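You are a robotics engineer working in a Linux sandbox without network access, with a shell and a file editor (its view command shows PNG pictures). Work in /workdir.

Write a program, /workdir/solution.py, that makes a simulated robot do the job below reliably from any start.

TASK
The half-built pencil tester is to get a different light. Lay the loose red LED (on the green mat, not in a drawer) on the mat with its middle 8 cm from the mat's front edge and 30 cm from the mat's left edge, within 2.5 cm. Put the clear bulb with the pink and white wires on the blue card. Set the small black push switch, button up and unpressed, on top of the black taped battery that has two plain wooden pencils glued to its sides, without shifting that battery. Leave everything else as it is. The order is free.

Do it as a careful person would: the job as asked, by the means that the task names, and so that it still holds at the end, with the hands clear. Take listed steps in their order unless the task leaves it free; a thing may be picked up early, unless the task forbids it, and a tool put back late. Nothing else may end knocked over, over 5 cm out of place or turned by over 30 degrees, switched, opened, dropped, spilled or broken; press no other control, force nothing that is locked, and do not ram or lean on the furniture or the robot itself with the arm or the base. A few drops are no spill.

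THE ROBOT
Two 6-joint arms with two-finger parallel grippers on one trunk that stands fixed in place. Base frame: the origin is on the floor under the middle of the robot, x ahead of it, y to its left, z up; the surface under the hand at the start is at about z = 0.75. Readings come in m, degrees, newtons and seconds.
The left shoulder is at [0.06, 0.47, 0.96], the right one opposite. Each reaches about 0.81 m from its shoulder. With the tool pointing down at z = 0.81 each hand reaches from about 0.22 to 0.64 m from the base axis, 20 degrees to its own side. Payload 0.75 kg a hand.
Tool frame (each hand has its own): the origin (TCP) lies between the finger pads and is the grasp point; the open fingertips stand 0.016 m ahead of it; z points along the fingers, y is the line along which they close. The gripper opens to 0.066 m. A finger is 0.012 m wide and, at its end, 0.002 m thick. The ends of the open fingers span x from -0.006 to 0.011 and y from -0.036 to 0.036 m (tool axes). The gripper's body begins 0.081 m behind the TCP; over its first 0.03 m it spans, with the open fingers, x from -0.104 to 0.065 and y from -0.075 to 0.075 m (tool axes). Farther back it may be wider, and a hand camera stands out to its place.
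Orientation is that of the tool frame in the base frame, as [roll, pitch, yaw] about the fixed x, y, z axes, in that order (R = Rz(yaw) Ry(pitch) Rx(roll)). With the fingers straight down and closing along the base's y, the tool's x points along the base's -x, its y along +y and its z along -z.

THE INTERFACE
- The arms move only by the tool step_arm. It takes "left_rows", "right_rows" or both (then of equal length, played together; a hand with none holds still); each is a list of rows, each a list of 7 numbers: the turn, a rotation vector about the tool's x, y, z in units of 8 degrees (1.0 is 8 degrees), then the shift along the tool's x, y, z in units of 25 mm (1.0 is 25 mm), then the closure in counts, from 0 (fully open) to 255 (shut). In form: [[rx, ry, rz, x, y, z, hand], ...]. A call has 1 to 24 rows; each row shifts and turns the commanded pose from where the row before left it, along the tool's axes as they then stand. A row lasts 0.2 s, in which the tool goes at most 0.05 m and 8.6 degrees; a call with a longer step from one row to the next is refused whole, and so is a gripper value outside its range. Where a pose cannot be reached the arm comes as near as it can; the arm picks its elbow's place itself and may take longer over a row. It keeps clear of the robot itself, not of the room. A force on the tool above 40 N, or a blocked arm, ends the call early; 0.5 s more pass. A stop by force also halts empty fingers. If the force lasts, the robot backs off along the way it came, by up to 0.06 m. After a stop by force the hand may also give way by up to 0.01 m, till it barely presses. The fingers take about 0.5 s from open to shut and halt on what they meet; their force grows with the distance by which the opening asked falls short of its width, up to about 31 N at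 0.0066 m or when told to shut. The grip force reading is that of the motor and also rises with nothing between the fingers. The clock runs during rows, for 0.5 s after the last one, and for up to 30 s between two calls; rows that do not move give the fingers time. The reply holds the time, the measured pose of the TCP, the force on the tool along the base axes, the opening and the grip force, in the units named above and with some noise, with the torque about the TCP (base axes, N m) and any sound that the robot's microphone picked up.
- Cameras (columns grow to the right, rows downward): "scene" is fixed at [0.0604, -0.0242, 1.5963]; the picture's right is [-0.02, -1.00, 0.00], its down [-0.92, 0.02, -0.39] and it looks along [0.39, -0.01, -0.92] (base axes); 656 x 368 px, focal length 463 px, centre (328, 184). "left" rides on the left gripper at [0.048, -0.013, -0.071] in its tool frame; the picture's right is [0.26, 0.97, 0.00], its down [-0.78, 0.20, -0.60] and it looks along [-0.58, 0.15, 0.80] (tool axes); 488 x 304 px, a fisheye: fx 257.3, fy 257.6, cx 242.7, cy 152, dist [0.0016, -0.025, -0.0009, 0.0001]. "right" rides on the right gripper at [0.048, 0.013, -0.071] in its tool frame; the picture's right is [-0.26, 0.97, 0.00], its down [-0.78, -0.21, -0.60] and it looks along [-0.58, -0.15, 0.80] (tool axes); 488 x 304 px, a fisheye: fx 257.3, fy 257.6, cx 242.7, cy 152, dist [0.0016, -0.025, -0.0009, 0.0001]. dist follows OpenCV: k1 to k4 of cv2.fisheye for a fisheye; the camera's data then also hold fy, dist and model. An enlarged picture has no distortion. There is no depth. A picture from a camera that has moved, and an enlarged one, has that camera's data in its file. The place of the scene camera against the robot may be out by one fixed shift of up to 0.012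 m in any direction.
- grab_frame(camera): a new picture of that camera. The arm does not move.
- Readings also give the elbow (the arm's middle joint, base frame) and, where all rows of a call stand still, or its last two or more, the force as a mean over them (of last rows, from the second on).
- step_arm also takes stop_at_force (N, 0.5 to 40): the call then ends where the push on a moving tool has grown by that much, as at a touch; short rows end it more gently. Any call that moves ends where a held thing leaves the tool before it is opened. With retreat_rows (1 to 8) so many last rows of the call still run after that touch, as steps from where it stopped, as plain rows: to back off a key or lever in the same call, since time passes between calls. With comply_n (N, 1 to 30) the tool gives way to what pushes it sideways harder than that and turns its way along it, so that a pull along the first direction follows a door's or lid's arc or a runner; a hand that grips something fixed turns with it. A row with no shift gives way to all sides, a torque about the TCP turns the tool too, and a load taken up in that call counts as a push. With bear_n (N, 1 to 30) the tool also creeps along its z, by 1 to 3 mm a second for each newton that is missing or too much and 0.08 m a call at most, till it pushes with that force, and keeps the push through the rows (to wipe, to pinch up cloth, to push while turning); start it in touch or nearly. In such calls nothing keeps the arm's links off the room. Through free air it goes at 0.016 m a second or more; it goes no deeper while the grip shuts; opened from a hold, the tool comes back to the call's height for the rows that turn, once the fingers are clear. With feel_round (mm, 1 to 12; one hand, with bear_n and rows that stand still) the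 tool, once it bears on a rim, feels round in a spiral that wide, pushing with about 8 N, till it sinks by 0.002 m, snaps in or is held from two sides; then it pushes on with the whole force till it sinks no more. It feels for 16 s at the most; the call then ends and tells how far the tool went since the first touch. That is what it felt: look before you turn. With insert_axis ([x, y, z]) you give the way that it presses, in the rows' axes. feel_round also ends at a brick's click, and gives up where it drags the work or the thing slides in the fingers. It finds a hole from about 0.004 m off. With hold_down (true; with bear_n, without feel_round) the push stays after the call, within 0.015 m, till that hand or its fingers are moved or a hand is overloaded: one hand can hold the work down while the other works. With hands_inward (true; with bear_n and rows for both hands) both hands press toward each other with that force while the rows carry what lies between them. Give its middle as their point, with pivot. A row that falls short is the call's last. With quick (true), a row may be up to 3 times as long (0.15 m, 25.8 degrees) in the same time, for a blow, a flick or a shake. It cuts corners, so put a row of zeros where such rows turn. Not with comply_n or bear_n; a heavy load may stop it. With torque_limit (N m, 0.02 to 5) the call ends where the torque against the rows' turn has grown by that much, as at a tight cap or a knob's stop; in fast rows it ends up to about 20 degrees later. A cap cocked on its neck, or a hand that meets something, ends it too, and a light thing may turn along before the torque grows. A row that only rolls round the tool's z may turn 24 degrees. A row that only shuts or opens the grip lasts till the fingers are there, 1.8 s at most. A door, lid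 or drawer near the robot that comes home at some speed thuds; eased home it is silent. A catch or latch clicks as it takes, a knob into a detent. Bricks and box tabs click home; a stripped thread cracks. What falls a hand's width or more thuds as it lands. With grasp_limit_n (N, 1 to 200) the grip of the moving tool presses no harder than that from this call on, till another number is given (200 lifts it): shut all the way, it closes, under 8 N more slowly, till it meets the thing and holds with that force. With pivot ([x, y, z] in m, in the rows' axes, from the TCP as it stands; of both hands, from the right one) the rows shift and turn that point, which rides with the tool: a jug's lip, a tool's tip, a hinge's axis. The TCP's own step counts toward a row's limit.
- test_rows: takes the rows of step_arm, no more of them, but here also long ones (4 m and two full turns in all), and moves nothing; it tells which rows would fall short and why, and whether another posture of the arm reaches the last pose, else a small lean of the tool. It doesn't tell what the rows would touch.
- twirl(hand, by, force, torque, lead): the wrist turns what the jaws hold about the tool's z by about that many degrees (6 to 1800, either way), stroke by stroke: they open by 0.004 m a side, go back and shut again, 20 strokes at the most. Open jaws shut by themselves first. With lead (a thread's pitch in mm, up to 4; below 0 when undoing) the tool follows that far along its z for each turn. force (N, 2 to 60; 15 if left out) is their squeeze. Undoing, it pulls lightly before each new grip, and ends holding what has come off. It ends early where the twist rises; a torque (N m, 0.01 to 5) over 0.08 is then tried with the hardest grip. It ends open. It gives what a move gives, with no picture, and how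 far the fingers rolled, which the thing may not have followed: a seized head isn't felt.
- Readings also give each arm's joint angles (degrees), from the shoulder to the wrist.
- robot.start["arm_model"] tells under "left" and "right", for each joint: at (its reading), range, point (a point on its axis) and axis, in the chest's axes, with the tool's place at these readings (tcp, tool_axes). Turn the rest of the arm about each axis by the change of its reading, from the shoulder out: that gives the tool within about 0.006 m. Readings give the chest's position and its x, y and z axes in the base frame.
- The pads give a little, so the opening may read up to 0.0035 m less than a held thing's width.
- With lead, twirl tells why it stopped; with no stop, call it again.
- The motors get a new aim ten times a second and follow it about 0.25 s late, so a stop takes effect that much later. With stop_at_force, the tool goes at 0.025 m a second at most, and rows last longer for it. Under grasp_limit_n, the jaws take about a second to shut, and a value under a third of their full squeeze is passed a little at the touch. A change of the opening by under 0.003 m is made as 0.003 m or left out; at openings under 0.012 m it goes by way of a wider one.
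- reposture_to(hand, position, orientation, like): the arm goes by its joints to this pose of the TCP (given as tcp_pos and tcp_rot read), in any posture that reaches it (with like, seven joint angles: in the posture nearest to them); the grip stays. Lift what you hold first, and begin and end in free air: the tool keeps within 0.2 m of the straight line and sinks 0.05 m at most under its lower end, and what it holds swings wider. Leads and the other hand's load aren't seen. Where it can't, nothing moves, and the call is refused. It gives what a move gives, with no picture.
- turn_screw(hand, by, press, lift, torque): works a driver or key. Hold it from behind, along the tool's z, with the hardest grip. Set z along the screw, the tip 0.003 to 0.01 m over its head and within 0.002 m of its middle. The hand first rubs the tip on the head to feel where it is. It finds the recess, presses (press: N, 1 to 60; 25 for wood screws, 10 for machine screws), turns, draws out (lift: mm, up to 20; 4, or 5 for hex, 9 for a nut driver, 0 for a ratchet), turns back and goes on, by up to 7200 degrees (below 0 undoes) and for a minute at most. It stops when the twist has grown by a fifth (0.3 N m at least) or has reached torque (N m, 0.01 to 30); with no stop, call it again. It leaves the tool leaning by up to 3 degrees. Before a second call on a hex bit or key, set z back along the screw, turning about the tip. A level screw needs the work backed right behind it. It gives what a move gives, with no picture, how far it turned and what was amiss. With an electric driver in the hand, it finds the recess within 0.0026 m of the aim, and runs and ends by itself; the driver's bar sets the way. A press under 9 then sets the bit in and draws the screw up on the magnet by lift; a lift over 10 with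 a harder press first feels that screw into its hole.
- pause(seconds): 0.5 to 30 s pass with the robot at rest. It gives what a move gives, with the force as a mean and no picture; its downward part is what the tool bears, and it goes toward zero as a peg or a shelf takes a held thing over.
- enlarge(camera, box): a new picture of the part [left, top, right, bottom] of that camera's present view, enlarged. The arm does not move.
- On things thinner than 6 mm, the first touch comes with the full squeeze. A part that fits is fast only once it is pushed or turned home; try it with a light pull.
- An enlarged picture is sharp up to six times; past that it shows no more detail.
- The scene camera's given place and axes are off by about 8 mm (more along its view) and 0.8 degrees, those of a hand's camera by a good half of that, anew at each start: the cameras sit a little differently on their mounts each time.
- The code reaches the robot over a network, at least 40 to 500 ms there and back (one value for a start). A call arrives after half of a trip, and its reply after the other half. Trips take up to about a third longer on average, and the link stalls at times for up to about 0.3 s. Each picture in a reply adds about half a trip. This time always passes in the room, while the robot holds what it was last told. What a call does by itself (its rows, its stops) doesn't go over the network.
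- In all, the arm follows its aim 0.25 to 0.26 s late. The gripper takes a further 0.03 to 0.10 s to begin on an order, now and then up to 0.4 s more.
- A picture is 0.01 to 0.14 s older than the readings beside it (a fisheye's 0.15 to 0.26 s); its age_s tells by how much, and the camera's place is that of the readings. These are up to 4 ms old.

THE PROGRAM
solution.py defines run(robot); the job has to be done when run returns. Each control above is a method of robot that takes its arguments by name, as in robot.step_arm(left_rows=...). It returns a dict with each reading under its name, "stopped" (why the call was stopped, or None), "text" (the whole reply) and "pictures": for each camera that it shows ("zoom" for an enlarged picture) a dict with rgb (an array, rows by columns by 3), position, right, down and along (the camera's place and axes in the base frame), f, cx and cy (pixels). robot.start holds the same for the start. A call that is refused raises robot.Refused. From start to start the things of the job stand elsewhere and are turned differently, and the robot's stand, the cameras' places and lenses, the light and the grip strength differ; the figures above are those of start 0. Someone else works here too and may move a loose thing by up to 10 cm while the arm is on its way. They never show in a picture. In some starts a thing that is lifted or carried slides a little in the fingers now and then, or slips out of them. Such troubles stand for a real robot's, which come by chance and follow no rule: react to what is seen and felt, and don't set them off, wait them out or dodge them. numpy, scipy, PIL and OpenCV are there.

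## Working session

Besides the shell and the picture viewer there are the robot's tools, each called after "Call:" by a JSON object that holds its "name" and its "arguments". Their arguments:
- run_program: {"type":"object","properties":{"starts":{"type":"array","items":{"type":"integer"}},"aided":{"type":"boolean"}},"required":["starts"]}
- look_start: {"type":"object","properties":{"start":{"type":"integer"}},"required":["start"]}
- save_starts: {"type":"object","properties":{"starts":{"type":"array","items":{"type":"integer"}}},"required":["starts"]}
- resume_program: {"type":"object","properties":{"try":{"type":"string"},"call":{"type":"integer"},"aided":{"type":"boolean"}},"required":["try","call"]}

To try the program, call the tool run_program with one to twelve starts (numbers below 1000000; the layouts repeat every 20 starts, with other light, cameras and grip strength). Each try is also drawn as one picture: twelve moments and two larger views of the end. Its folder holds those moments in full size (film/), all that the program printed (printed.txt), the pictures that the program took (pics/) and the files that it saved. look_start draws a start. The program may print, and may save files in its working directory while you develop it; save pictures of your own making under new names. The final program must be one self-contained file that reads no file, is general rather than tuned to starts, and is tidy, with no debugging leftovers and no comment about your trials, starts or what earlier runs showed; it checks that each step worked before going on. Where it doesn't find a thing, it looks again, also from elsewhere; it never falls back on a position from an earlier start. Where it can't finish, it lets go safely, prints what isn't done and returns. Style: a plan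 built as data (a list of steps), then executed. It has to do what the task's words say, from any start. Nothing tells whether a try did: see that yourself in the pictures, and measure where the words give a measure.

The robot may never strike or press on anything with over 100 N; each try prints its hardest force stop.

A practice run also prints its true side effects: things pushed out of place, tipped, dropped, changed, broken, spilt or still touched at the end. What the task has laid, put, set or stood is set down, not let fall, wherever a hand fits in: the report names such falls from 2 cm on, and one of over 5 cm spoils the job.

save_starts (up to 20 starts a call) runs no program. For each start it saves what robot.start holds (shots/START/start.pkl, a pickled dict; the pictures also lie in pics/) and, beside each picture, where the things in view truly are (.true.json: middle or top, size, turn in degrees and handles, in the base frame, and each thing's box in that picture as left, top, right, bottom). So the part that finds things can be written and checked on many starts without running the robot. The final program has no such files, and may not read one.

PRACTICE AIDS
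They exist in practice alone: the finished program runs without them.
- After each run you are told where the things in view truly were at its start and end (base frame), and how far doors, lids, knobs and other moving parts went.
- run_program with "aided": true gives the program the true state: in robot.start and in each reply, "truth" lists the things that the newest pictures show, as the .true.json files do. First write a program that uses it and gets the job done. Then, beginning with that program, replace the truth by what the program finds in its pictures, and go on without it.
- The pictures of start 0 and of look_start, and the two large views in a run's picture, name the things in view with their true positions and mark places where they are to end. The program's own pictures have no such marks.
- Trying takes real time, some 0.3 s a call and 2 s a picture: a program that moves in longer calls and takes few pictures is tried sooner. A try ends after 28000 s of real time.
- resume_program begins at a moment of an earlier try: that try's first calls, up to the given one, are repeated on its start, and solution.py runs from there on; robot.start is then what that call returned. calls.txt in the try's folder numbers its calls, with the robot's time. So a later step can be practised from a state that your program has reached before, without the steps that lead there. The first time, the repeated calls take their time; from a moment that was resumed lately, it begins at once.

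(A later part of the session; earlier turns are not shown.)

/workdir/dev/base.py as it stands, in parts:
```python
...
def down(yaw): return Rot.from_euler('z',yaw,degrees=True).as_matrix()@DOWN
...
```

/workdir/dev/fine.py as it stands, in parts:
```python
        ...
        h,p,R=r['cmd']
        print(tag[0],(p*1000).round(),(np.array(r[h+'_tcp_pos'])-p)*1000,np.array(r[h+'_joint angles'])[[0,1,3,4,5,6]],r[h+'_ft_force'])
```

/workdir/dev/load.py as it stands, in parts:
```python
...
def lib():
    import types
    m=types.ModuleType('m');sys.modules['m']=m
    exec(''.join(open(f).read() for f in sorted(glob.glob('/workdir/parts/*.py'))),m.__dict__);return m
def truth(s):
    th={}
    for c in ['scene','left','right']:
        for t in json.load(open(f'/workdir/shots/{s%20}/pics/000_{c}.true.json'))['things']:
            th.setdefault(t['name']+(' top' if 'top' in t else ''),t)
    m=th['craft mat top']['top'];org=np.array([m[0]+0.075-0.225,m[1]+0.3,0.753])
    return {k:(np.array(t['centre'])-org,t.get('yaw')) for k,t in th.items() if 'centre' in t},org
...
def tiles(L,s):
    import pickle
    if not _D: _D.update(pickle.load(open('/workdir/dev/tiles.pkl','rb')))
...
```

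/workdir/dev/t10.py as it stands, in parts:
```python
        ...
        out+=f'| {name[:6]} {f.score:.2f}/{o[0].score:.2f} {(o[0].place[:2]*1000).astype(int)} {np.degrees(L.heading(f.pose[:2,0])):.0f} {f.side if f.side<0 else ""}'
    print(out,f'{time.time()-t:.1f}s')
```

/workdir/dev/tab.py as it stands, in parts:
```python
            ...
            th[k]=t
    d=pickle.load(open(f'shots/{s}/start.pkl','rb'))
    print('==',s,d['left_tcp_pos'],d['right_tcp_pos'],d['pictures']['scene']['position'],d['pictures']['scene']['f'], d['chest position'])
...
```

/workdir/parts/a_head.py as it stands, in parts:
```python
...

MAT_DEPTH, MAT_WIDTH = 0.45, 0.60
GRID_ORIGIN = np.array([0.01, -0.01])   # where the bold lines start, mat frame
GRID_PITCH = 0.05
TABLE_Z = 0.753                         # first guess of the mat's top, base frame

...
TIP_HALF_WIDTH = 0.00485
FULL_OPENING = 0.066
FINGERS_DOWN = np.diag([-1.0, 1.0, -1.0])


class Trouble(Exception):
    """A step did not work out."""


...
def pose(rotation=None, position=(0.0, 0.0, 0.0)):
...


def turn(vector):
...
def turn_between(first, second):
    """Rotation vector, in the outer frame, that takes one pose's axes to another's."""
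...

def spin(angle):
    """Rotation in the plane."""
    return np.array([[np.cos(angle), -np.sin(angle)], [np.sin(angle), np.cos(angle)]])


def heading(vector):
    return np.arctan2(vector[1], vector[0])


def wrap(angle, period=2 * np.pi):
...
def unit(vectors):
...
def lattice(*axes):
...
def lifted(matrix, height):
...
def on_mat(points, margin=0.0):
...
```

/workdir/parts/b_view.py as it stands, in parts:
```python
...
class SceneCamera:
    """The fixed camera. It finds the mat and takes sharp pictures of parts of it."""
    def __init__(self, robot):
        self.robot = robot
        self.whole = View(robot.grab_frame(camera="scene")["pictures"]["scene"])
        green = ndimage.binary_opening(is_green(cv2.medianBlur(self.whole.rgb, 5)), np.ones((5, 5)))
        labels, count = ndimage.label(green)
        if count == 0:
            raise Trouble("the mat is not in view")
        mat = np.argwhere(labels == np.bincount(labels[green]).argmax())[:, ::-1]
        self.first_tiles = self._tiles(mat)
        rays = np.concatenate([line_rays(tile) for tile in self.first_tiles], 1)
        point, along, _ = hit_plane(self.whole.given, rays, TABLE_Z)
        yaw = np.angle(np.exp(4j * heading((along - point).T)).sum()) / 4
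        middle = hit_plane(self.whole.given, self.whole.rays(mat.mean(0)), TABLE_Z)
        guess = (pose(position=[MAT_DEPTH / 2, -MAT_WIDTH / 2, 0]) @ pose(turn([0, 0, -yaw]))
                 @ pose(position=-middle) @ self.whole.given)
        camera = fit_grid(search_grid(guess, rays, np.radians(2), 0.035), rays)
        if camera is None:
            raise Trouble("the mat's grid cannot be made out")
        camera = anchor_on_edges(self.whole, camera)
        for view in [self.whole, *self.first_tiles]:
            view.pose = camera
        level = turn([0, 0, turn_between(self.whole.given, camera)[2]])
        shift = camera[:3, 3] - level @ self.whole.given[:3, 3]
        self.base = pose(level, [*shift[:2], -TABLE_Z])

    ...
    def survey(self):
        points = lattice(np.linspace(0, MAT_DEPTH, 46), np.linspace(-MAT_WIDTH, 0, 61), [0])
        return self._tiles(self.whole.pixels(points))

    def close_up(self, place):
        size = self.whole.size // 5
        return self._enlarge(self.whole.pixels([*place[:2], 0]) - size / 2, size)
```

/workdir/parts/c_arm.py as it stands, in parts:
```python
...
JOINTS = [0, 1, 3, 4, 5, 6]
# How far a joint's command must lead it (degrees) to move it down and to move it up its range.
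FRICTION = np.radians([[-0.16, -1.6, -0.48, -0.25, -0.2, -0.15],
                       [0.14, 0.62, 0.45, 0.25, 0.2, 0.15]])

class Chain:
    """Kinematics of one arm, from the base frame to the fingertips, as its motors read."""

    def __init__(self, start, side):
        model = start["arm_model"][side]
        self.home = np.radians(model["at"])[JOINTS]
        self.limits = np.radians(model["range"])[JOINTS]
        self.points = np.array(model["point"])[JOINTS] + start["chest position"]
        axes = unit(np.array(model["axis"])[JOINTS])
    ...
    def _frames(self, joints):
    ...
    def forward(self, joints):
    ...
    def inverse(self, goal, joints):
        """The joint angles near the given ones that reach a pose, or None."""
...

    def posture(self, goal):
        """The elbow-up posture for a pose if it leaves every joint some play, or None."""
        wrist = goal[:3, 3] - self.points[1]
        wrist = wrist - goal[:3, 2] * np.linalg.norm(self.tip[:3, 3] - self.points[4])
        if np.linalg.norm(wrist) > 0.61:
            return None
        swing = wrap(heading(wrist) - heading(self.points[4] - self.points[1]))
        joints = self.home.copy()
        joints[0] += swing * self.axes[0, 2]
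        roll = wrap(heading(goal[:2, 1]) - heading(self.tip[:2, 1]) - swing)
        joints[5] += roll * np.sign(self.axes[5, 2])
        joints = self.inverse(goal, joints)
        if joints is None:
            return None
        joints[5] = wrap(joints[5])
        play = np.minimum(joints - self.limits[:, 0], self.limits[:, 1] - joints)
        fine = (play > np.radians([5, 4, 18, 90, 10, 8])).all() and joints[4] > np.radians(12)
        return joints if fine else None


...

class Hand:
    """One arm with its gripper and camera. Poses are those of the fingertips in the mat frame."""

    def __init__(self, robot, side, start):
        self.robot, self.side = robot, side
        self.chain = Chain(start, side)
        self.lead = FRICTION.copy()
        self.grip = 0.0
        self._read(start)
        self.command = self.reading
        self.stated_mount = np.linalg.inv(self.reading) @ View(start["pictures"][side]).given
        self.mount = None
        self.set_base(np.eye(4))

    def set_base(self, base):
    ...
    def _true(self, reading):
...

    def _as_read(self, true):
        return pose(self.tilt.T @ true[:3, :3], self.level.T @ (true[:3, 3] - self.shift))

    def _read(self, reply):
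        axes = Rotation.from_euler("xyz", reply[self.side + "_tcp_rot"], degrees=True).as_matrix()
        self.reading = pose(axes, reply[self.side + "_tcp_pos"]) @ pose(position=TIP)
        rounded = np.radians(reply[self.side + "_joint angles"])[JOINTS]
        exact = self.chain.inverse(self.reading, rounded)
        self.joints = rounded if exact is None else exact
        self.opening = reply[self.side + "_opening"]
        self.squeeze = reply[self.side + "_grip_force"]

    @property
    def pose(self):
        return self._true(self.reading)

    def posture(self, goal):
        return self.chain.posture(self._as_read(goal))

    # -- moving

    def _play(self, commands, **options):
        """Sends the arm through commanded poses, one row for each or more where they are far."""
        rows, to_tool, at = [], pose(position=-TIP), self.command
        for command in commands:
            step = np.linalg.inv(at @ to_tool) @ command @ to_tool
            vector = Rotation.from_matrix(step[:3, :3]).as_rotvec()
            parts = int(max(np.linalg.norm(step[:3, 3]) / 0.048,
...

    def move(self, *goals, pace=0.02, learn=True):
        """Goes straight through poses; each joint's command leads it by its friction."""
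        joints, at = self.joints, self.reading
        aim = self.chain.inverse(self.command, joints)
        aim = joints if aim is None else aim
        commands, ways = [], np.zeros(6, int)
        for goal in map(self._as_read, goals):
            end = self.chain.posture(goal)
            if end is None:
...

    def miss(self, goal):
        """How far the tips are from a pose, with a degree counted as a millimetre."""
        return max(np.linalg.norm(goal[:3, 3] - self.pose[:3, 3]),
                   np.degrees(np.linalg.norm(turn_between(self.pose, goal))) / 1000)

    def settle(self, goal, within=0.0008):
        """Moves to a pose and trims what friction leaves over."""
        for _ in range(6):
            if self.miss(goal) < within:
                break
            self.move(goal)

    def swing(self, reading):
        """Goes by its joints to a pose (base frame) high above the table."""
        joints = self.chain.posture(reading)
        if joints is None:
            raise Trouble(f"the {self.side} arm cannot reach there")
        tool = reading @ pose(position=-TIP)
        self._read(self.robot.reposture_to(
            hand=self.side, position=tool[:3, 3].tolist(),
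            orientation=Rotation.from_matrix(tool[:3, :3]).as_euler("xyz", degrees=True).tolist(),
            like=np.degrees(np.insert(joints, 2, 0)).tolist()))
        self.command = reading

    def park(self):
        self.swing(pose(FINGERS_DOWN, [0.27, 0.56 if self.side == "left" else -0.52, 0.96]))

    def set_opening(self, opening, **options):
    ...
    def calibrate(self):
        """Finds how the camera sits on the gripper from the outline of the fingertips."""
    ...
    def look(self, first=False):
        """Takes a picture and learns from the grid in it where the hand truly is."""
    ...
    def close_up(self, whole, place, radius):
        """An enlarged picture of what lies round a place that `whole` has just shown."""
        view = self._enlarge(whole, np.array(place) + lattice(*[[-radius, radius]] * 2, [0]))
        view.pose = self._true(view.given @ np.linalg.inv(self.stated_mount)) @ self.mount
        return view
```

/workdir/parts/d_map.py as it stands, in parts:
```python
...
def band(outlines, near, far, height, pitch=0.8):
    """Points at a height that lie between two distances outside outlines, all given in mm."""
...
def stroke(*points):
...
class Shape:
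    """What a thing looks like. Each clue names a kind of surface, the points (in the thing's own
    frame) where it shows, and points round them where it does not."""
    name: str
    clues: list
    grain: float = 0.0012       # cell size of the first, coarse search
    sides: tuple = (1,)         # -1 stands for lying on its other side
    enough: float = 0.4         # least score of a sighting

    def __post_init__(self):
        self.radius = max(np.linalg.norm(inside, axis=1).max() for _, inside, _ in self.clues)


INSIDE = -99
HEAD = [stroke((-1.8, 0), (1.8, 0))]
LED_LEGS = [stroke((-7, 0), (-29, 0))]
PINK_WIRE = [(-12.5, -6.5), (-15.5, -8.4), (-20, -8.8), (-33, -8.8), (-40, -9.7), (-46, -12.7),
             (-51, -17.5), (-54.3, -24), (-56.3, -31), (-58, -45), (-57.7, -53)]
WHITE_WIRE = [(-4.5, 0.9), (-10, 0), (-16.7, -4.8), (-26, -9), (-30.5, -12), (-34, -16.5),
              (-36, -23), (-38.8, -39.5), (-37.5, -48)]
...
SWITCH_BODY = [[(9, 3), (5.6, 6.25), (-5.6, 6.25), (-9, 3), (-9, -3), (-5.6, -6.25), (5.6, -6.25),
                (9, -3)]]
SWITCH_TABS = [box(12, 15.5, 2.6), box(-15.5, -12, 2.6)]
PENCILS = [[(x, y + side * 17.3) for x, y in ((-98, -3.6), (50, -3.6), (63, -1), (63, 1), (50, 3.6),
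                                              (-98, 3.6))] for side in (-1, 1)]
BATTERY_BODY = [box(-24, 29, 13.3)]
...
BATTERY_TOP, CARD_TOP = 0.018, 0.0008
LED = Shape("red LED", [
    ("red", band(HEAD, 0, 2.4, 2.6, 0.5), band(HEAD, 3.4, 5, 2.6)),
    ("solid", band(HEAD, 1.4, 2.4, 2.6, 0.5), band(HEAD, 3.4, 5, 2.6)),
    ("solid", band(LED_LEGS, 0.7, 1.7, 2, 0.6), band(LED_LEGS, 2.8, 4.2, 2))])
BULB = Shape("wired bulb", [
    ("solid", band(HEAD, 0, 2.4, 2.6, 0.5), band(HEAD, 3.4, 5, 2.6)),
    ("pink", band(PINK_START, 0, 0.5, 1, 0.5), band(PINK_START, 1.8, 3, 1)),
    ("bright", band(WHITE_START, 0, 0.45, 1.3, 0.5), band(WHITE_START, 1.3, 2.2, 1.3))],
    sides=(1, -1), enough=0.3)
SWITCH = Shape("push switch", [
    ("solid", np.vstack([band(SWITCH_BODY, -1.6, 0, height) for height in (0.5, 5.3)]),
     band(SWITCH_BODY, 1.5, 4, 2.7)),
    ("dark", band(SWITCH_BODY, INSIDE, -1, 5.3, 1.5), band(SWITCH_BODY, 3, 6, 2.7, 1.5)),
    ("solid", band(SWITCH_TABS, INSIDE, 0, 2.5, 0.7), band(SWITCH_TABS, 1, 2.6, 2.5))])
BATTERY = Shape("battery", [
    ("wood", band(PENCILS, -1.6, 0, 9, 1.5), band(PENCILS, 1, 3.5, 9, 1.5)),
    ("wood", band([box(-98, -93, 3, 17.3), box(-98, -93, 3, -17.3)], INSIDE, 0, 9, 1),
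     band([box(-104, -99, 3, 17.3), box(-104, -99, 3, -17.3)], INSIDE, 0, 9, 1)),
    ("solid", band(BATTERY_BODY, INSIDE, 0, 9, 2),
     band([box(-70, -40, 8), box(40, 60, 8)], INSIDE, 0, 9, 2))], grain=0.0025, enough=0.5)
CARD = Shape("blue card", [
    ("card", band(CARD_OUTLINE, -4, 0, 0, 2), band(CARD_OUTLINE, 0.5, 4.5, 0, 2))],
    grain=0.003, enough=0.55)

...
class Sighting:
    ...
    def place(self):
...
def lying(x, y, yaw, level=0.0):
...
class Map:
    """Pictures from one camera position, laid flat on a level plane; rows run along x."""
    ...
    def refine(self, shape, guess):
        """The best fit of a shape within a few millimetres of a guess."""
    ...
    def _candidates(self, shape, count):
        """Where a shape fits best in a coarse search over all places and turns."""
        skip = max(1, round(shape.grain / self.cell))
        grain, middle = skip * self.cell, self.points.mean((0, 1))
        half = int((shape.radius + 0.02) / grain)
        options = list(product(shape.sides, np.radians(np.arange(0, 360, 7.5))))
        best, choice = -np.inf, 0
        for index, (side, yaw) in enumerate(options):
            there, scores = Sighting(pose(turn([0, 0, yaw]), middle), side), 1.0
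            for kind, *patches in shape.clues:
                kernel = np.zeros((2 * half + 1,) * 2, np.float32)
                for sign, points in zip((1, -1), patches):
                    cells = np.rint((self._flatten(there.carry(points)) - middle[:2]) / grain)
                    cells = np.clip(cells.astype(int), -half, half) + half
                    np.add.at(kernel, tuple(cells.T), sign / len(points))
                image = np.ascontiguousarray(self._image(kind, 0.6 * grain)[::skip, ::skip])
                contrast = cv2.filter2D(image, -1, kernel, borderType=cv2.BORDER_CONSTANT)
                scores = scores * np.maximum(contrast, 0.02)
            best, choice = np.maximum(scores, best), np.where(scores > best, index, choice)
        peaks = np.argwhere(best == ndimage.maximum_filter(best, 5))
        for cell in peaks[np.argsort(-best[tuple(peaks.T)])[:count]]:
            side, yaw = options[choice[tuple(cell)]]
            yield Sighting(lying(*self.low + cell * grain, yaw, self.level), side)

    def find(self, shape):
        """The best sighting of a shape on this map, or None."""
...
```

```bash
cd /workdir && python3 - <<'E'
p='/workdir/parts/d_map.py';s=open(p).read()
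s=s.replace('''    enough: float = 0.4 ''','''    enough: float = 0.47''').replace("sides=(1, -1), enough=0.3)","sides=(1, -1), enough=0.43)")
s=s.replace('''    ("red", band(HEAD, 0, 2.4, 2.6, 0.5), band(HEAD, 3.4, 5, 2.6)),
    ("solid", band(HEAD, 1.4''','''    ("red", band(HEAD, 1.2, 2.2, 2.6, 0.5), band(HEAD, 3.4, 5, 2.6)),
    ("solid", band(HEAD, 1.4''')
s=s.replace("shape.radius + 0.02)","shape.radius + 0.01)").replace("grain=0.0025, enough=0.5)","grain=0.0025)")
open(p,'w').write(s)

p='/workdir/parts/c_arm.py';s=open(p).read()
a=s.index('# How far a joint');b=s.index('class Chain')
s=s[:a]+'''WRIST_TO_TIP = 0.216


'''+s[b:]
s=s.replace('''    def posture(self, goal):
        """The elbow-up posture for a pose if it leaves every joint some play, or None."""
        wrist = goal[:3, 3] - self.points[1]
        wrist = wrist - goal[:3, 2] * np.linalg.norm(self.tip[:3, 3] - self.points[4])
        if np.linalg.norm(wrist) > 0.61:
            return None
''','''    def friction(self, joints):
        """How far each joint's command must lead it to move it down, and up, its range."""
        frames = self._frames(joints)
        elbow, wrist = ((frames[k] @ [*self.points[k], 1])[:2] for k in (2, 4))
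        reach = np.linalg.norm(wrist - self.points[1, :2]) - 0.51
        lever = np.linalg.norm(wrist - elbow) - 0.28
        return np.radians([[-0.16, -2.75 - 4.4 * reach, -0.75, -0.16, -0.24, -0.18],
                           [0.14, -0.3 - 1.16 * reach, 0.05 - 2.5 * lever, 0.2, 0.22, 0.17]])

    def wrist(self, goals):
        """From the shoulder to the wrist, for one pose or many."""
        return goals[..., :3, 3] - WRIST_TO_TIP * goals[..., :3, 2] - self.points[1]

    def roll(self, goals):
        """About how far the hand is rolled from the middle of its range."""
        return wrap(heading(goals[..., :3, 1]) - heading(self.wrist(goals)) - np.pi / 2)

    def posture(self, goal):
        """The elbow-up posture for a pose if it leaves every joint some play, or None."""
        wrist = self.wrist(goal)
''')
s=s.replace("np.radians([5, 4, 18, 90, 10, 8])","np.radians([5, 4, 16, 90, 6, 4])")
s=s.replace("self.lead = FRICTION.copy()","self.learnt = np.zeros((2, 6))      # corrections to the joints' friction")
s=s.replace("self.grip = 0.0\n","self.grip, self.parked = 0.0, False\n")
a=s.index('    def _as_read(');b=s.index('    def _read(')
s=s[:a]+'''    def _as_read(self, true):
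        reading = true.copy()
        reading[..., :3, :3] = self.tilt.T @ true[..., :3, :3]
        reading[..., :3, 3] = (true[..., :3, 3] - self.shift) @ self.level
        return reading

'''+s[b:]
a=s.index('    def posture(self, goal):\n        return self.chain');b=s.index('    # -- moving')
s=s[:a]+'''    def strain(self, goals):
        """How hard poses are to reach: 0 for easy, 1 for barely, infinite for not at all."""
        readings = self._as_read(goals)
        reach = np.linalg.norm(self.chain.wrist(readings), axis=-1)
        roll = np.degrees(np.abs(self.chain.roll(readings)))
        strain = np.maximum((reach - 0.545) / 0.047, (roll - 130) / 28).clip(0) ** 2
        return np.where((strain < 1) & (reach > 0.25), strain, np.inf)

    def sweep(self, start, end):
        """Poses from one to another of the same lean, along which the wrist goes straight."""
        readings = self._as_read(np.array([start, end]))
        wrists = self.chain.wrist(readings)
        angle = np.diff(self.chain.roll(readings))[0] + wrap(np.diff(heading(wrists))[0])
        rest = turn_between(pose(turn([0, 0, angle])) @ start, end)
        first, last = (each[:3, 3] - WRIST_TO_TIP * each[:3, 2] for each in (start, end))
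        length = np.linalg.norm(end[:3, 3] - start[:3, 3]) + 0.1 * abs(angle)
        poses = []
        for share in np.linspace(0, 1, int(length / 0.01) + 2):
            axes = turn(rest * share) @ turn([0, 0, angle * share]) @ start[:3, :3]
            poses.append(pose(axes, first + (last - first) * share + WRIST_TO_TIP * axes[:, 2]))
        return np.array(poses)

'''+s[b:]
a=s.index('    def move(self');b=s.index('    def miss(')
s=s[:a]+'''    def move(self, *goals, learn=True):
        """Goes straight through poses; each joint's command leads it by its friction."""
        joints, at = self.joints, self.reading
        aim = self.chain.inverse(self.command, joints)
        aim = joints if aim is None else aim
        commands, ways = [], np.zeros(6, int)
        for goal in map(self._as_read, goals):
            if self.chain.posture(goal) is None:
                raise Trouble(f"the {self.side} arm cannot reach there")
            vector, shift = turn_between(at, goal), goal[:3, 3] - at[:3, 3]
            count = int(max(np.linalg.norm(shift) / 0.012, np.linalg.norm(vector) / 0.11)) + 1
            for share in np.arange(1, count + 1) / count:
                between = pose(turn(vector * share) @ at[:3, :3], at[:3, 3] + shift * share)
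                wanted = self.chain.inverse(between, joints)
                if wanted is None:
                    raise Trouble(f"the {self.side} arm cannot get there")
                lead = self.chain.friction(wanted) + self.learnt
                moves = np.abs(wanted - joints) > np.radians([0.03, 0.03, 0.05, 0.1, 0.08, 0.2])
                ways = np.where(moves, np.sign(wanted - joints), ways).astype(int)
                aim = np.where(moves, wanted + np.where(ways > 0, lead[1], lead[0]), aim)
                joints = np.where(moves, wanted, joints)
                commands.append(self.chain.forward(aim))
            at = goal
        self._play(commands + commands[-1:] * 2)
        for joint in np.flatnonzero(ways) if learn else ():
            way = int(ways[joint] > 0)
            change = 0.7 * (joints[joint] - self.joints[joint])
            self.learnt[way, joint] += change
            self.learnt[1 - way, joint] += 0.3 * change
        self.learnt = np.clip(self.learnt, -np.radians(0.8), np.radians(0.8))

'''+s[b:]
a=s.index('    def settle(');b=s.index('    def swing(')
s=s[:a]+'''    def settle(self, goal, within=0.001):
        """Moves to a pose and trims what friction leaves over."""
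        for _ in range(5):
            if self.miss(goal) < within:
                break
            self.move(goal)

    def touch_down(self, goal):
        """Sinks the last millimetres to a pose, pressing lightly; gives the height left over."""
        press = 0.0005
        for _ in range(3):
            self.move(lifted(goal, -press), learn=False)
            self.look()
            gap = self.pose[2, 3] - goal[2, 3]
            if gap < 0.001:
                break
            press = min(press + gap, 0.003)
        return gap

'''+s[b:]
s=s.replace('''        self.command = reading

    def park(self):
        self.swing(pose(FINGERS_DOWN, [0.27, 0.56 if self.side == "left" else -0.52, 0.96]))
''','''        self.command, self.parked = reading, False

    def hover(self, goal):
        """Swings to well above a pose, drawn in as far as the reach demands."""
        reading = self._as_read(lifted(goal, 0.12 - goal[2, 3]))
        wrist = self.chain.wrist(reading)
        reading[:2, 3] -= unit(wrist[:2]) * max(0, np.linalg.norm(wrist) - 0.57)
        self.swing(reading)

    def park(self):
        """Goes out to its own side, out of the scene camera's way."""
        if not self.parked:
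            self.swing(pose(FINGERS_DOWN, [0.27, 0.56 if self.side == "left" else -0.52, 0.96]))
            self.parked = True
''')
s=s.replace('''        view.pose = self._true(view.given @ np.linalg.inv(self.stated_mount)) @ self.mount
        return view
''','''        tips = self._true(view.given @ np.linalg.inv(self.stated_mount))
        view.pose = tips @ self.mount
        for finger in finger_points(self.opening, 0.04, 0.0006):
            pixels = view.pixels(placed(tips, finger)).clip(-9000, 9000).astype(np.int32)
            cv2.fillConvexPoly(view.clear, cv2.convexHull(pixels), 0)
        return view
''')
s=s.replace('''class Hand:''','''def finger_points(opening, length, margin=0.0):
    """Points that fill the end of each finger (tip frame), grown by a margin."""
    along, out, up = lattice(np.linspace(0, 1, 7), np.linspace(0, 1, 3), np.linspace(0, length, 9)).T
    x = (2 * along - 1) * (TIP_HALF_WIDTH + margin) + up * (0.575 * along - 0.354)
    y = opening / 2 - margin + out * (0.0015 + 2 * margin + 0.42 * up)
    return np.array([np.column_stack([x, side * y, -up]) for side in (-1, 1)])


class Hand:''')
open(p,'w').write(s)

p='/workdir/parts/a_head.py';s=open(p).read()
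s=s.replace('''def heading(vector):
    return np.arctan2(vector[1], vector[0])
''','''def heading(vectors):
    return np.arctan2(vectors[..., 1], vectors[..., 0])


def placed(poses, points):
    """Points of a frame, in the outer frame, for one pose of it or many."""
    return points @ np.swapaxes(poses[..., :3, :3], -1, -2) + poses[..., None, :3, 3]
''')
a=s.index('def spin(');b=s.index('def heading(');s=s[:a]+s[b:]
open(p,'w').write(s)
p='/workdir/parts/b_view.py';s=open(p).read()
s=s.replace("heading((along - point).T)","heading(along - point)")
s=s.replace("lattice(np.linspace(0, MAT_DEPTH, 46), np.linspace(-MAT_WIDTH, 0, 61), [0])","lattice(*np.linspace(*WORK_AREA, 60).T, [0])")
a=s.index('\n    def close_up(');s=s[:a]+'\n\n'
open(p,'w').write(s)
p='/workdir/parts/a_head.py';s=open(p).read()
s=s.replace("TABLE_Z = ","WORK_AREA = (-0.03, -0.62), (0.45, 0.05)\nTABLE_Z = ");open(p,'w').write(s)
E
cat > parts/e_plan.py <<'E'
# ---------------------------------------------------------------- choosing how to move a part

@dataclass(eq=False)
class Part:
    """A thing that is carried, and how it is held."""
    shape: Shape
    width: float            # between the fingers
    waist: float            # height at which the pads meet it
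    tips: float             # height of the fingertips over what it lies on
    body: np.ndarray        # points that it covers
    trail: np.ndarray       # the same with all that hangs on it


def covered_by(outlines, margin):
    return band(outlines, INSIDE, margin, 0, 1.5)


WIRES = [stroke(*PINK_WIRE), stroke(*WHITE_WIRE)]
LED_PART = Part(LED, 0.0052, 0.0026, 0.0, covered_by(HEAD + LED_LEGS, 4.5),
                covered_by(HEAD + LED_LEGS, 3))
BULB_PART = Part(BULB, 0.0052, 0.0026, 0.0, covered_by(HEAD, 4.5), covered_by(HEAD + WIRES, 2))
SWITCH_PART = Part(SWITCH, 0.0125, 0.0038, 0.0013, covered_by(SWITCH_BODY + SWITCH_TABS, 4),
                   covered_by(SWITCH_BODY + SWITCH_TABS, 1))


class Relief:
    """How high things stand on the mat, as far as a picture tells."""

    def __init__(self, overview, battery, part, found):
        self.low, self.cell = overview.low, overview.cell
        solid = (overview.kinds["solid"] > 0.6) & on_mat(overview.points, 0.003)
        self.heights = np.zeros(solid.shape, np.float32)
        self.heights[ndimage.binary_opening(solid, np.ones((2, 2)))] = 0.003
        self.heights[ndimage.binary_opening(solid, np.ones((6, 6)))] = 0.008
        self._stamp(found.carry(part.body), 0)
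        self._stamp(battery.carry(covered_by(PENCILS, 0)), 0.013)
        self._stamp(battery.carry(covered_by(BATTERY_BODY, 0)), BATTERY_TOP)

    def _cells(self, points):
        cells = np.rint((points[..., :2] - self.low) / self.cell).astype(int)
        return tuple(np.moveaxis(np.clip(cells, 0, np.array(self.heights.shape) - 1), -1, 0))

    def _stamp(self, points, height):
        mask = np.zeros(self.heights.shape, bool)
        mask[self._cells(points)] = True
        self.heights[ndimage.binary_dilation(mask, np.ones((3, 3)))] = height

    def at(self, points, spread=0.0):
        """The greatest height within a distance of each point."""
        size = 2 * int(spread / self.cell) + 1
        return ndimage.maximum_filter(self.heights, size)[self._cells(points)]

    def crowding(self, poses, points):
        """A cost for each pose, by how deep the points (of its frame) would be in other things."""
        points = placed(poses, points)
        depth = (self.heights[self._cells(points)] - np.maximum(points[..., 2], 0) - 0.001).clip(0)
        return np.where(depth.max(-1) > 0.004, np.inf, 100 * depth.sum(-1) ** 0.7)


@dataclass
class Leg:
    """One pick and one set-down."""
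    hand: Hand
    hold: np.ndarray        # the fingertips' pose in the part's frame, once it is held
    reach: np.ndarray       # the same as the fingers close; they turn a skewed part straight
    opening: float
    spot: np.ndarray        # where the part goes, in the frame of `onto`
    onto: Shape = None      # what it is set on, or None for the mat


def holds(part):
    """Ways to hold a part, as (the fingertips' pose in its frame, cost)."""
    pad = finger_points(0, 0.008)[0] * [1, 0, 1]
    for flip, lean in product((0, np.pi), np.radians([0, 8, -8, 16, -16, 23, -23, -30])):
        axes = turn([0, 0, flip]) @ FINGERS_DOWN @ turn([0, lean, 0])
        height = part.tips + TIP_HALF_WIDTH * abs(np.sin(lean))
        points = placed(pose(axes, [0, 0, height]), pad)
        touching = points[np.abs(points[:, 2] - part.waist) < 0.0006, 0]
        yield pose(axes, [-(touching.min() + touching.max()) / 2, 0, height]), 5 * lean ** 2


def resting_level(place, card):
    if not on_mat(place):
        return -MAT_THICKNESS
    on_card = (np.abs(np.linalg.solve(card.pose, [*place, 1])[:2]) < [0.055, 0.03]).all()
    return CARD_TOP if on_card else 0.0


def waysides(part, relief, card):
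    """Free places on the mat where a part can be put down to be taken up anew."""
    places = lattice(np.arange(0.06, 0.33, 0.02), np.arange(-0.48, -0.11, 0.02), [0])
    places = [place for place in places[relief.at(places, 0.028) == 0]
              if np.linalg.norm(place - card.place) > 0.085]
    poses = np.array([lying(x, y, yaw) for x, y, _ in places
                      for yaw in np.radians(np.arange(0, 360, 15))]).reshape(-1, 4, 4)
    return poses[relief.crowding(poses, part.trail[::4]) == 0]


def plan_leg(hands, step, found, support, relief, card):
    """The best next leg for a part: straight to its place, or to where that gets easier."""
    part = step.part
    spots, liking = (np.array(each) for each in zip(*step.spots(found)))
    goals, stops = support.pose @ spots, waysides(part, relief, card)

    def way(poses):
        turned = wrap(heading(poses[:, :3, 0]) - heading(found.pose[:3, 0]))
        return 0.1 * np.abs(turned) + np.linalg.norm(poses[:, :3, 3] - found.place, axis=1)

    direct, first_legs, second_legs = [], [], []
    for hand, (hold, cost) in product(hands, holds(part)):
        fingers = finger_points(part.width + RELEASE_ROOM, 0.02, 0.001).reshape(-1, 3)
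        finish = liking + hand.strain(goals @ hold)
        if step.onto is not BATTERY:
            finish = finish + relief.crowding(goals @ hold, fingers)
        pause = hand.strain(stops @ hold)
        second_legs.append(pause + cost + finish.min())
        for skew, room in product(np.radians([0, 12, -12, 24, -24]), (0.011, 0.007)):
            reach, opening = lying(0, 0, skew) @ hold, part.width + room + 0.012 * abs(skew)
            fingers = np.vstack([*finger_points(opening, 0.02, 0.001),
                                 *finger_points(opening - room / 2, 0.02)])
            pick = (cost + 4 * abs(skew) + 100 * (0.011 - room) + hand.strain(found.pose @ reach)
                    + relief.crowding(found.pose @ reach, fingers))
            if np.isfinite(pick):
                costs = pick + finish + way(goals)
                direct.append((costs.min(), Leg(hand, hold, reach, opening,
                                                spots[costs.argmin()], step.onto)))
                first_legs.append((pick + pause, (hand, hold, reach, opening)))
    onward = np.min(second_legs, 0) + 2 * way(stops) + 1.5
    options = direct + [((costs + onward).min(), Leg(*grip, stops[(costs + onward).argmin()]))
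                        for costs, grip in first_legs if len(stops)]
    cost, leg = min(options, key=lambda option: option[0], default=(np.inf, None))
    if not np.isfinite(cost):
        raise Trouble(f"there is no clear way to move the {part.shape.name}")
    return leg


E
cat > parts/f_run.py <<'E'
# ---------------------------------------------------------------- the plan

@dataclass(eq=False)
class Step:
    words: str
    part: Part
    onto: Shape             # what the part goes on, or None for the mat
    spots: callable         # gives (pose on that, dislike) for each good way to lie there
    reached: callable       # tells whether a sighting, in the frame of that, will do


LED_GOAL = np.array([0.08, -0.30, 0.0])
LED_MIDDLE = np.array([-0.0137, 0.0, 0.0])


def led_spots(found):
    return [(lying(*LED_GOAL[:2], yaw) @ pose(position=-LED_MIDDLE), 0.0)
            for yaw in np.radians(np.arange(0, 360, 15))]


def led_reached(found):
    return np.linalg.norm((found.carry(LED_MIDDLE) - LED_GOAL)[:2]) < 0.012


def bulb_spots(found):
    """The bulb a little off the card's middle, its wires along the card the other way."""
    return [(lying(0, 0, flip + skew, CARD_TOP) @ lying(0.019, 0, found.side * np.radians(-40)),
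             2 * abs(skew))
            for flip, skew in product((0, np.pi), np.radians(np.arange(-90, 90, 10)))]


def bulb_reached(found):
    return (np.abs(found.place[:2]) < [0.04, 0.022]).all()


def switch_spots(found):
    """Beside the lead that crosses the battery's top."""
    return [(lying(0.008, -0.0035, flip + skew, BATTERY_TOP), 3 * abs(skew - 0.1))
            for flip, skew in product((0, np.pi), np.radians([-10, 0, 10, 20, 30]))]


def switch_reached(found):
    return (np.abs(found.place[:2]) < [0.018, 0.009]).all()


PLAN = [
    Step("put the wired bulb on the blue card", BULB_PART, CARD, bulb_spots, bulb_reached),
    Step("lay the red LED on its place on the mat", LED_PART, None, led_spots, led_reached),
    Step("set the push switch on the battery", SWITCH_PART, BATTERY, switch_spots, switch_reached),
]


# ---------------------------------------------------------------- carrying it out

class Worker:
    def __init__(self, robot):
        self.hands = [Hand(robot, side, robot.start) for side in ("left", "right")]
        self.park()
        self.camera = SceneCamera(robot)
        for hand, y in zip(self.hands, (-0.15, -0.42)):
            hand.set_base(self.camera.base)
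            hand.hover(pose(FINGERS_DOWN, [0.1, y, 0]))
            hand.calibrate()
            hand.look(first=True)
            hand.park()
        self.overview, self.sightings = None, {}

    def park(self):
        for hand in self.hands:
            hand.park()

    # -- looking

    def survey(self):
        self.park()
        self.overview = Map(self.camera.survey(), *WORK_AREA, 0.0006)
        self.sightings = {None: Sighting(np.eye(4))}

    def locate(self, shape):
        if shape not in self.sightings:
            found = self.overview.find(shape)
            if found is None:
                raise Trouble(f"the {shape.name} is not to be seen")
            self.sightings[shape] = found
        return self.sightings[shape]

    def track(self, hand, shape, known):
        """Finds a thing anew, through a hand's camera, about where it is known to be."""
        whole, radius = hand.look(), shape.radius + 0.012
        middle = known.carry(shape.middle)
        view = hand.close_up(whole, middle, shape.span + 0.01)
        chart = Map([view], known.place[:2] - radius, known.place[:2] + radius, shape.grain / 5,
                    known.place[2])
        found = chart.refine(shape, known)
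        return found if found.score > shape.enough else chart.find(shape)

    # -- handling

    def pick(self, part, found, leg):
        hand = leg.hand
        hand.set_opening(leg.opening)
        hand.hover(found.pose @ leg.reach)
        hand.look()
        planned = found
        for height, within in ((0.035, 0.004), (0.016, 0.002), (0.0035, 0.001)):
            hand.settle(lifted(found.pose @ leg.reach, height), within)
            found = same_way_round(self.track(hand, part.shape, found), planned, part.shape)
        hand.settle(lifted(found.pose @ leg.reach, 0.003))
        if hand.touch_down(found.pose @ leg.reach) > 0.002:
            raise Trouble(f"the fingers do not get down beside the {part.shape.name}")
        hand.set_opening(0, grasp_limit_n=GRIP_FORCE)
        self.check_hold(hand, part)
        hold = leg.hold.copy()
        hold[2, 3] = hand.pose[2, 3] - found.place[2]
        return hold

    def check_hold(self, hand, part):
        if not part.width - 0.004 < hand.opening < part.width + 0.003:
            raise Trouble(f"the {part.shape.name} is not between the fingers")

    def gauge_hold(self, hand, part, hold, side):
        """The fingertips' pose in the frame of the held part, as the camera now shows it."""
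        hand.look()
        expected = hand.pose @ np.linalg.inv(hold)
        expected = Sighting(lying(*expected[:2, 3], heading(expected[:3, 0]), expected[2, 3]), side)
        found = self.track(hand, part.shape, expected)
        if found is None or np.linalg.norm(found.place - expected.place) > 0.01:
            return hold
        return np.linalg.inv(same_way_round(found, expected, part.shape).pose) @ hand.pose

    def carry(self, hand, part, hold, goal, relief):
        """Takes a held part to just above its goal, low but clear of all on the way."""
        path = hand.sweep(hand.pose, goal @ hold)
        parts = path @ np.linalg.inv(hold)
        under = np.maximum(relief.at(placed(parts, part.trail), 0.008).max(1),
                           relief.at(path[:, :3, 3], 0.022))
        heights = ndimage.maximum_filter1d(under.clip(0.003), 3) + CARRY_CLEARANCE
        path[:, 2, 3] += heights - parts[:, 2, 3]
        for stretch in np.array_split(path, len(path) // 12 + 1):
            hand.move(*stretch)
            self.check_hold(hand, part)
            hand.look()

    def transfer(self, step, found, leg, relief):
        hand, part = leg.hand, step.part
        hold = self.pick(part, found, leg)
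        hand.move(lifted(hand.pose, CARRY_CLEARANCE))
        self.check_hold(hand, part)
        hold = self.gauge_hold(hand, part, hold, found.side)
        support = self.locate(leg.onto)
        self.carry(hand, part, hold, support.pose @ leg.spot, relief)
        if leg.onto is not None:
            support = same_way_round(self.track(hand, leg.onto, support), support, leg.onto)
        goal = support.pose @ leg.spot @ hold
        for height, within in ((0.008, 0.002), (0.0035, 0.001)):
            hand.settle(lifted(goal, height), within)
            self.check_hold(hand, part)
            self.gauge_hold(hand, part, hold, found.side)
        hand.settle(lifted(goal, 0.003))
        hand.touch_down(goal)
        hand.set_opening(part.width + RELEASE_ROOM)
        hand.move(lifted(hand.pose, 0.03))
        self.track(hand, part.shape, Sighting(support.pose @ leg.spot, found.side))
        hand.move(lifted(hand.pose, 0.02))

    def withdraw(self):
        for hand in self.hands:
            if not hand.parked:
                hand.set_opening(0.02)
                hand.move(lifted(hand.pose, max(0.001, 0.06 - hand.pose[2, 3])), learn=False)
                hand.hover(hand.pose)
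                hand.park()

    def is_done(self, step):
        found, support = self.locate(step.part.shape), self.locate(step.onto)
        return step.reached(Sighting(np.linalg.inv(support.pose) @ found.pose, found.side))

    def advance(self, step):
        found, card = self.locate(step.part.shape), self.locate(CARD)
        found.pose[2, 3] = resting_level(found.place, card)
        relief = Relief(self.overview, self.locate(BATTERY), step.part, found)
        leg = plan_leg(self.hands, step, found, self.locate(step.onto), relief, card)
        try:
            self.transfer(step, found, leg, relief)
        finally:
            self.withdraw()
        return leg


def same_way_round(found, known, shape):
    """A new sighting, turned end for end where the shape allows; it must agree with the old."""
    if found is None:
        raise Trouble(f"the {shape.name} is no longer where it was")
    angle = wrap(heading(found.pose[:3, 0]) - heading(known.pose[:3, 0]))
    if shape.reversible and abs(angle) > np.pi / 2:
        found, angle = Sighting(found.pose @ lying(0, 0, np.pi)), wrap(angle, np.pi)
    if np.linalg.norm(found.place - known.place) > 0.012 or abs(angle) > np.radians(25):
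        raise Trouble(f"the {shape.name} has moved")
    return found


def run(robot):
    worker = Worker(robot)
    worker.survey()
    for step in PLAN:
        for _ in range(4):
            try:
                if worker.is_done(step):
                    break
                leg = worker.advance(step)
                worker.survey()
                if leg.onto is BATTERY:
                    break
            except Trouble as trouble:
                print(f"{step.words}: {trouble}")
                worker.survey()
E
python3 - <<'E'
p='/workdir/parts/d_map.py';s=open(p).read()
s=s.replace('''        self.radius = max(np.linalg.norm(inside, axis=1).max() for _, inside, _ in self.clues)
''','''        points = np.vstack([inside for _, inside, _ in self.clues]) * [1, 1, 0]
        self.middle = (points.min(0) + points.max(0)) / 2
        self.radius = np.linalg.norm(points, axis=1).max()
        self.span = np.linalg.norm(points - self.middle, axis=1).max()
''')
s=s.replace('''    enough: float = 0.47''','''    reversible: bool = False    # it looks the same turned end for end
    enough: float = 0.47''')
s=s.replace("band(SWITCH_TABS, 1, 2.6, 2.5))])","band(SWITCH_TABS, 1, 2.6, 2.5))],\n    reversible=True)").replace("grain=0.003, enough=0.55","grain=0.003, reversible=True, enough=0.55")
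open(p,'w').write(s)
p='/workdir/parts/a_head.py';s=open(p).read()
s=s.replace("MAT_DEPTH, MAT_WIDTH = 0.45, 0.60","MAT_DEPTH, MAT_WIDTH, MAT_THICKNESS = 0.45, 0.60, 0.003")
s=s.replace("FINGERS_DOWN = np.diag([-1.0, 1.0, -1.0])\n","""FINGERS_DOWN = np.diag([-1.0, 1.0, -1.0])

GRIP_FORCE = 14
CARRY_CLEARANCE = 0.012
RELEASE_ROOM = 0.009                    # how much wider than a part the fingers open to let it go
""");open(p,'w').write(s)
E
cat > dev/t11.py <<'E'
import sys,pickle,time;sys.path.insert(0,'dev')
from load import *
L=lib();np.set_printoptions(precision=3,suppress=True)
for s in (1,3,4,5,6,8,9,10,15,17):
    m=L.Map(tiles(L,s),*L.WORK_AREA,0.0006);T,org=truth(s);st=pickle.load(open(f'shots/{s}/start.pkl','rb'))
    H=[L.Hand(None,x,st) for x in('left','right')]
    for h in H:h.set_base(L.pose(position=-org))
    F={sh:m.find(sh) for sh in(L.LED,L.BULB,L.SWITCH,L.BATTERY,L.CARD)};F[None]=L.Sighting(np.eye(4));out=f'{s:2d}'
    for step in L.PLAN:
        f=F[step.part.shape];r=L.Relief(m,F[L.BATTERY],step.part,f);t=time.time();out+=' | '
        for k in range(3):
            try:g=L.plan_leg(H,step,f,F[step.onto],r,F[L.CARD])
            except L.Trouble as e: out+=str(e);break
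            lean=np.degrees(np.arcsin(g.hold[2,0]));sk=np.degrees(L.turn_between(g.hold,g.reach)[2]);D=F[g.onto].pose@g.spot
            out+=f'{g.hand.side[0]} lean{lean:.0f} sk{sk:.0f} o{g.opening*1000:.0f} st{g.hand.strain(f.pose@g.reach):.1f},{g.hand.strain(D@g.hold):.1f} turn{np.degrees(L.wrap(L.heading(D[:3,0])-L.heading(f.pose[:3,0]))):.0f} '
            f=L.Sighting(D,f.side)
            if step.reached(L.Sighting(np.linalg.inv(F[step.onto].pose)@D)):break
            out+=f'via{D[:2,3]} '
    print(out,f'{time.time()-t:.1f}s')
E
python3 dev/t11.py
```

```text
 1 | l lean-30 sk0 o16 st0.1,0.3 turn-45  | l lean0 sk0 o16 st0.0,0.0 turn1  | l lean-23 sk0 o24 st0.6,0.0 turn77  0.2s
 3 | r lean-8 sk0 o16 st0.8,0.0 turn-64  | l lean-8 sk0 o16 st0.0,0.0 turn-1  | r lean-23 sk0 o24 st0.1,0.0 turn5 via[ 0.1 -0.3] l lean-8 sk0 o24 st0.0,0.2 turn114  0.3s
 4 | r lean-16 sk0 o16 st0.1,0.0 turn-44  | l lean-8 sk0 o16 st0.0,0.1 turn-1  | r lean-16 sk0 o24 st0.0,0.3 turn-53  0.1s
 5 | l lean-8 sk0 o16 st0.0,0.3 turn-59  | l lean0 sk0 o16 st0.0,0.0 turn-1  | l lean-30 sk12 o26 st0.8,0.0 turn137  0.1s
 6 | r lean-16 sk0 o16 st0.6,0.0 turn57  | l lean8 sk0 o16 st0.0,0.2 turn-105  | r lean-23 sk0 o24 st0.0,0.5 turn16  0.1s
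 8 | r lean0 sk0 o16 st0.6,0.0 turn-76  | l lean8 sk0 o16 st0.0,0.2 turn-105  | r lean-23 sk0 o24 st0.0,0.6 turn-51  0.1s
 9 | l lean-23 sk0 o16 st0.0,0.0 turn-4 via[ 0.18 -0.36] r lean0 sk0 o16 st0.0,0.0 turn-70  | l lean0 sk0 o16 st0.0,0.0 turn0  | r lean-30 sk0 o24 st0.0,0.5 turn-52  0.2s
10 | r lean-8 sk0 o16 st0.1,0.0 turn57  | l lean0 sk0 o16 st0.0,0.0 turn1  | l lean-23 sk0 o24 st0.6,0.0 turn88  0.1s
15 | r lean-8 sk0 o16 st0.7,0.0 turn79  | l lean0 sk0 o16 st0.0,0.0 turn-1  | r lean-30 sk-12 o26 st0.0,0.5 turn-5  0.1s
17 | r lean-30 sk0 o16 st0.4,0.0 turn7  | l lean0 sk0 o16 st0.0,0.0 turn0  | r lean-8 sk0 o24 st0.0,0.0 turn2 via[ 0.12 -0.3 ] l lean0 sk0 o24 st0.0,0.0 turn4  0.2s
```

```bash
cd /workdir && cat > dev/debug.py <<'E'

import pickle as _pk
from PIL import Image as _Im
_log=[];_ims=[];_recs=[]
np.set_printoptions(precision=1,suppress=True,linewidth=200)
def _say(*a): _log.append(' '.join(str(x) for x in a))
def _d(P): return f'{P[:3,3]*1000} {np.degrees(heading(P[:3,0])):.0f}'
def _wrap(cls,name,after):
    f=getattr(cls,name)
    def g(self,*a,**k):
        try: r=f(self,*a,**k)
        except Exception as e:
            _say('!!',name,repr(e));raise
        after(self,r,*a,**k);return r
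    setattr(cls,name,g)
_last={}
_wrap(Hand,'_read',lambda s,r,rep:_last.update(t=rep['time_s'],F=rep[s.side+'_ft_force']))
_wrap(Hand,'move',lambda s,r,*g,**k:_say(f'{_last["t"]:.0f}s move',s.side[0],len(g),'to',_d(g[-1]),'miss',(s.pose-g[-1])[:3,3]*1000,f'{np.degrees(np.linalg.norm(turn_between(s.pose,g[-1]))):.1f}deg op {s.opening*1000:.1f}'))
_wrap(Hand,'set_opening',lambda s,r,o,**k:_say('open',o,'->',s.opening,s.squeeze))
_wrap(Hand,'calibrate',lambda s,r:_say('mount',(s.mount-s.stated_mount)[:3,3]*1000))
_wrap(Hand,'touch_down',lambda s,r,g:_say('touch gap',round(r*1000,1),(s.pose-g)[:3,3]*1000))
_look=Hand.look
def _lk(self,*a,**k):
    p=self.pose
    try: v=_look(self,*a,**k)
    except Trouble as e: _say('!! look',e);raise
    _say('  look',(self.pose-p)[:3,3]*1000,np.degrees(turn_between(p,self.pose)));return v
Hand.look=_lk
_wrap(Hand,'close_up',lambda s,r,*a:_last.update(view=r))
def _tr(s,r,hand,shape,known,*a,**k):
    v=_last['view'];im=v.rgb.copy();im[v.clear==0]=im[v.clear==0]//2+np.uint8([70,0,70])
    _recs.append((v.__dict__,shape.name,known.pose,known.side))
    if r is not None:
        for kind,a,b in shape.clues:
            for x,y in v.pixels(r.carry(a)): cv2.circle(im,(int(round(x)),int(round(y))),0,(255,128,0),1)
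    cv2.putText(im,f'{len(_ims)} {shape.name} '+(f'{r.score:.2f}' if r else 'none'),(3,24),0,0.8,(255,255,0),2)
    _ims.append(cv2.resize(im,(300,300),interpolation=cv2.INTER_AREA))
    _say('  track',len(_ims)-1,shape.name,'none' if r is None else f'{_d(r.pose)} sc {r.score:.2f} d {(r.place-known.place)*1000} {np.degrees(wrap(heading(r.pose[:3,0])-heading(known.pose[:3,0]))):.0f}')
_wrap(Worker,'track',_tr)
_wrap(Map,'find',lambda s,r,sh,*a,**k:_say('  find',sh.name,'none' if r is None else f'{_d(r.pose)} sc {r.score:.2f} {r.side}'))
_surveys=[]
def _sv(s,r,*a,**k):
    _say('survey',len(_surveys));_Im.fromarray(s.overview.rgb[::-1,::-1]).save(f'survey{len(_surveys)}.jpg',quality=92);_surveys.append((s.overview.rgb,s.overview.seen>0,s.overview.eye))
_wrap(Worker,'survey',_sv)
_pl=plan_leg
def plan_leg(hands,step,found,*a):
    g=_pl(hands,step,found,*a)
    _say('PLAN',step.part.shape.name,g.hand.side,f'lean {np.degrees(np.arcsin(g.hold[2,0])):.0f} skew {np.degrees(turn_between(g.hold,g.reach)[2]):.0f} open {g.opening*1000:.0f} spot',_d(g.spot),g.onto and g.onto.name);return g
_run=run
def run(robot):
    try: _run(robot)
    finally:
        _say('end',_last.get('t'))
        open('log.txt','w').write('\n'.join(_log)+'\n');_pk.dump({'tracks':_recs,'surveys':_surveys},open('recs.pkl','wb'))
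        if _ims:
            ims=_ims+[_ims[0]*0]*(-len(_ims)%7)
            _Im.fromarray(np.vstack([np.hstack(ims[i:i+7]) for i in range(0,len(ims),7)])).save('tracks.jpg',quality=90)
E
cat parts/*.py dev/debug.py > solution.py && python3 -c "import solution" && df -h /workdir | tail -1
```

```text
/dev/vda        252G  1.7G   80G   3% /
```

Call:
{"name": "run_program", "arguments": {"starts": [4]}}

```text
start 4: the program ran to its end; ended at 223 s after 236 calls; force stops 0; side effects: none; picture: runs/006_start4/film.png
truly, at the start (base frame, m): push switch middle [0.464, -0.111, 0.756], turned -108.0 degrees; taped battery middle [0.427, 0.023, 0.762], turned -81.0 degrees; release card middle [0.32, -0.19, 0.753], turned -90.0 degrees; led middle [0.286, 0.158, 0.756], turned -90.0 degrees; craft mat top [0.374, -0.045, 0.753], turned -90.0 degrees; wire middle [0.419, 0.025, 0.772]; pencil middle [0.373, -0.29, 0.756], turned -2.0 degrees; glued pencil middle [0.41, 0.037, 0.762], turned 9.0 degrees; glued pencil middle [0.414, 0.003, 0.762], turned 9.0 degrees; wire middle [0.467, 0.109, 0.756]; craft mat middle [0.449, -0.045, 0.751], turned -90.0 degrees; pencil middle [0.378, -0.32, 0.756], turned 2.0 degrees; tester button middle [0.439, 0.326, 0.777], slid to -0.0 (shut 0.0, open 0.002); brass wool tin middle [0.42, -0.376, 0.766], turned -90.0 degrees; finished pencil tester middle [0.441, 0.331, 0.762], turned -15.0 degrees; battery meter middle [0.57, 0.335, 0.762], turned -98.0 degrees
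truly, at the end (base frame, m): push switch middle [0.445, 0.021, 0.774], turned -161.0 degrees; taped battery middle [0.427, 0.023, 0.762], turned -81.0 degrees; wired led middle [0.318, -0.18, 0.756], turned 49.0 degrees; release card middle [0.321, -0.191, 0.753], turned -90.0 degrees; led middle [0.306, -0.045, 0.756], turned -89.0 degrees; craft mat top [0.375, -0.045, 0.753], turned -90.0 degrees; soldering iron middle [0.414, -0.557, 0.784], turned -90.0 degrees; beech block middle [0.403, 0.561, 0.754], turned -103.0 degrees; soldering iron stand middle [0.415, -0.54, 0.773], turned -90.0 degrees; acrylic bar middle [0.437, 0.544, 0.752], turned -88.0 degrees; brass wool tin middle [0.42, -0.376, 0.766], turned -90.0 degrees; glass test dish middle [0.445, 0.67, 0.765], turned -90.0 degrees; steel bar middle [0.471, 0.568, 0.752], turned -96.0 degrees; pencil middle [0.378, -0.32, 0.756], turned 2.0 degrees; copper strip middle [0.505, 0.55, 0.751], turned -81.0 degrees; water beaker middle [0.44, 0.775, 0.796], turned -90.0 degrees
truly, parts that move: tester button slides from 0 (shut) to 2 (open) mm: -0 at the start, -0 to -0 on the way, -0 at the end; push switch button slides from 0 (shut) to 2 (open) mm: -0 at the start, -0 to -0 on the way, -0 at the end
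```

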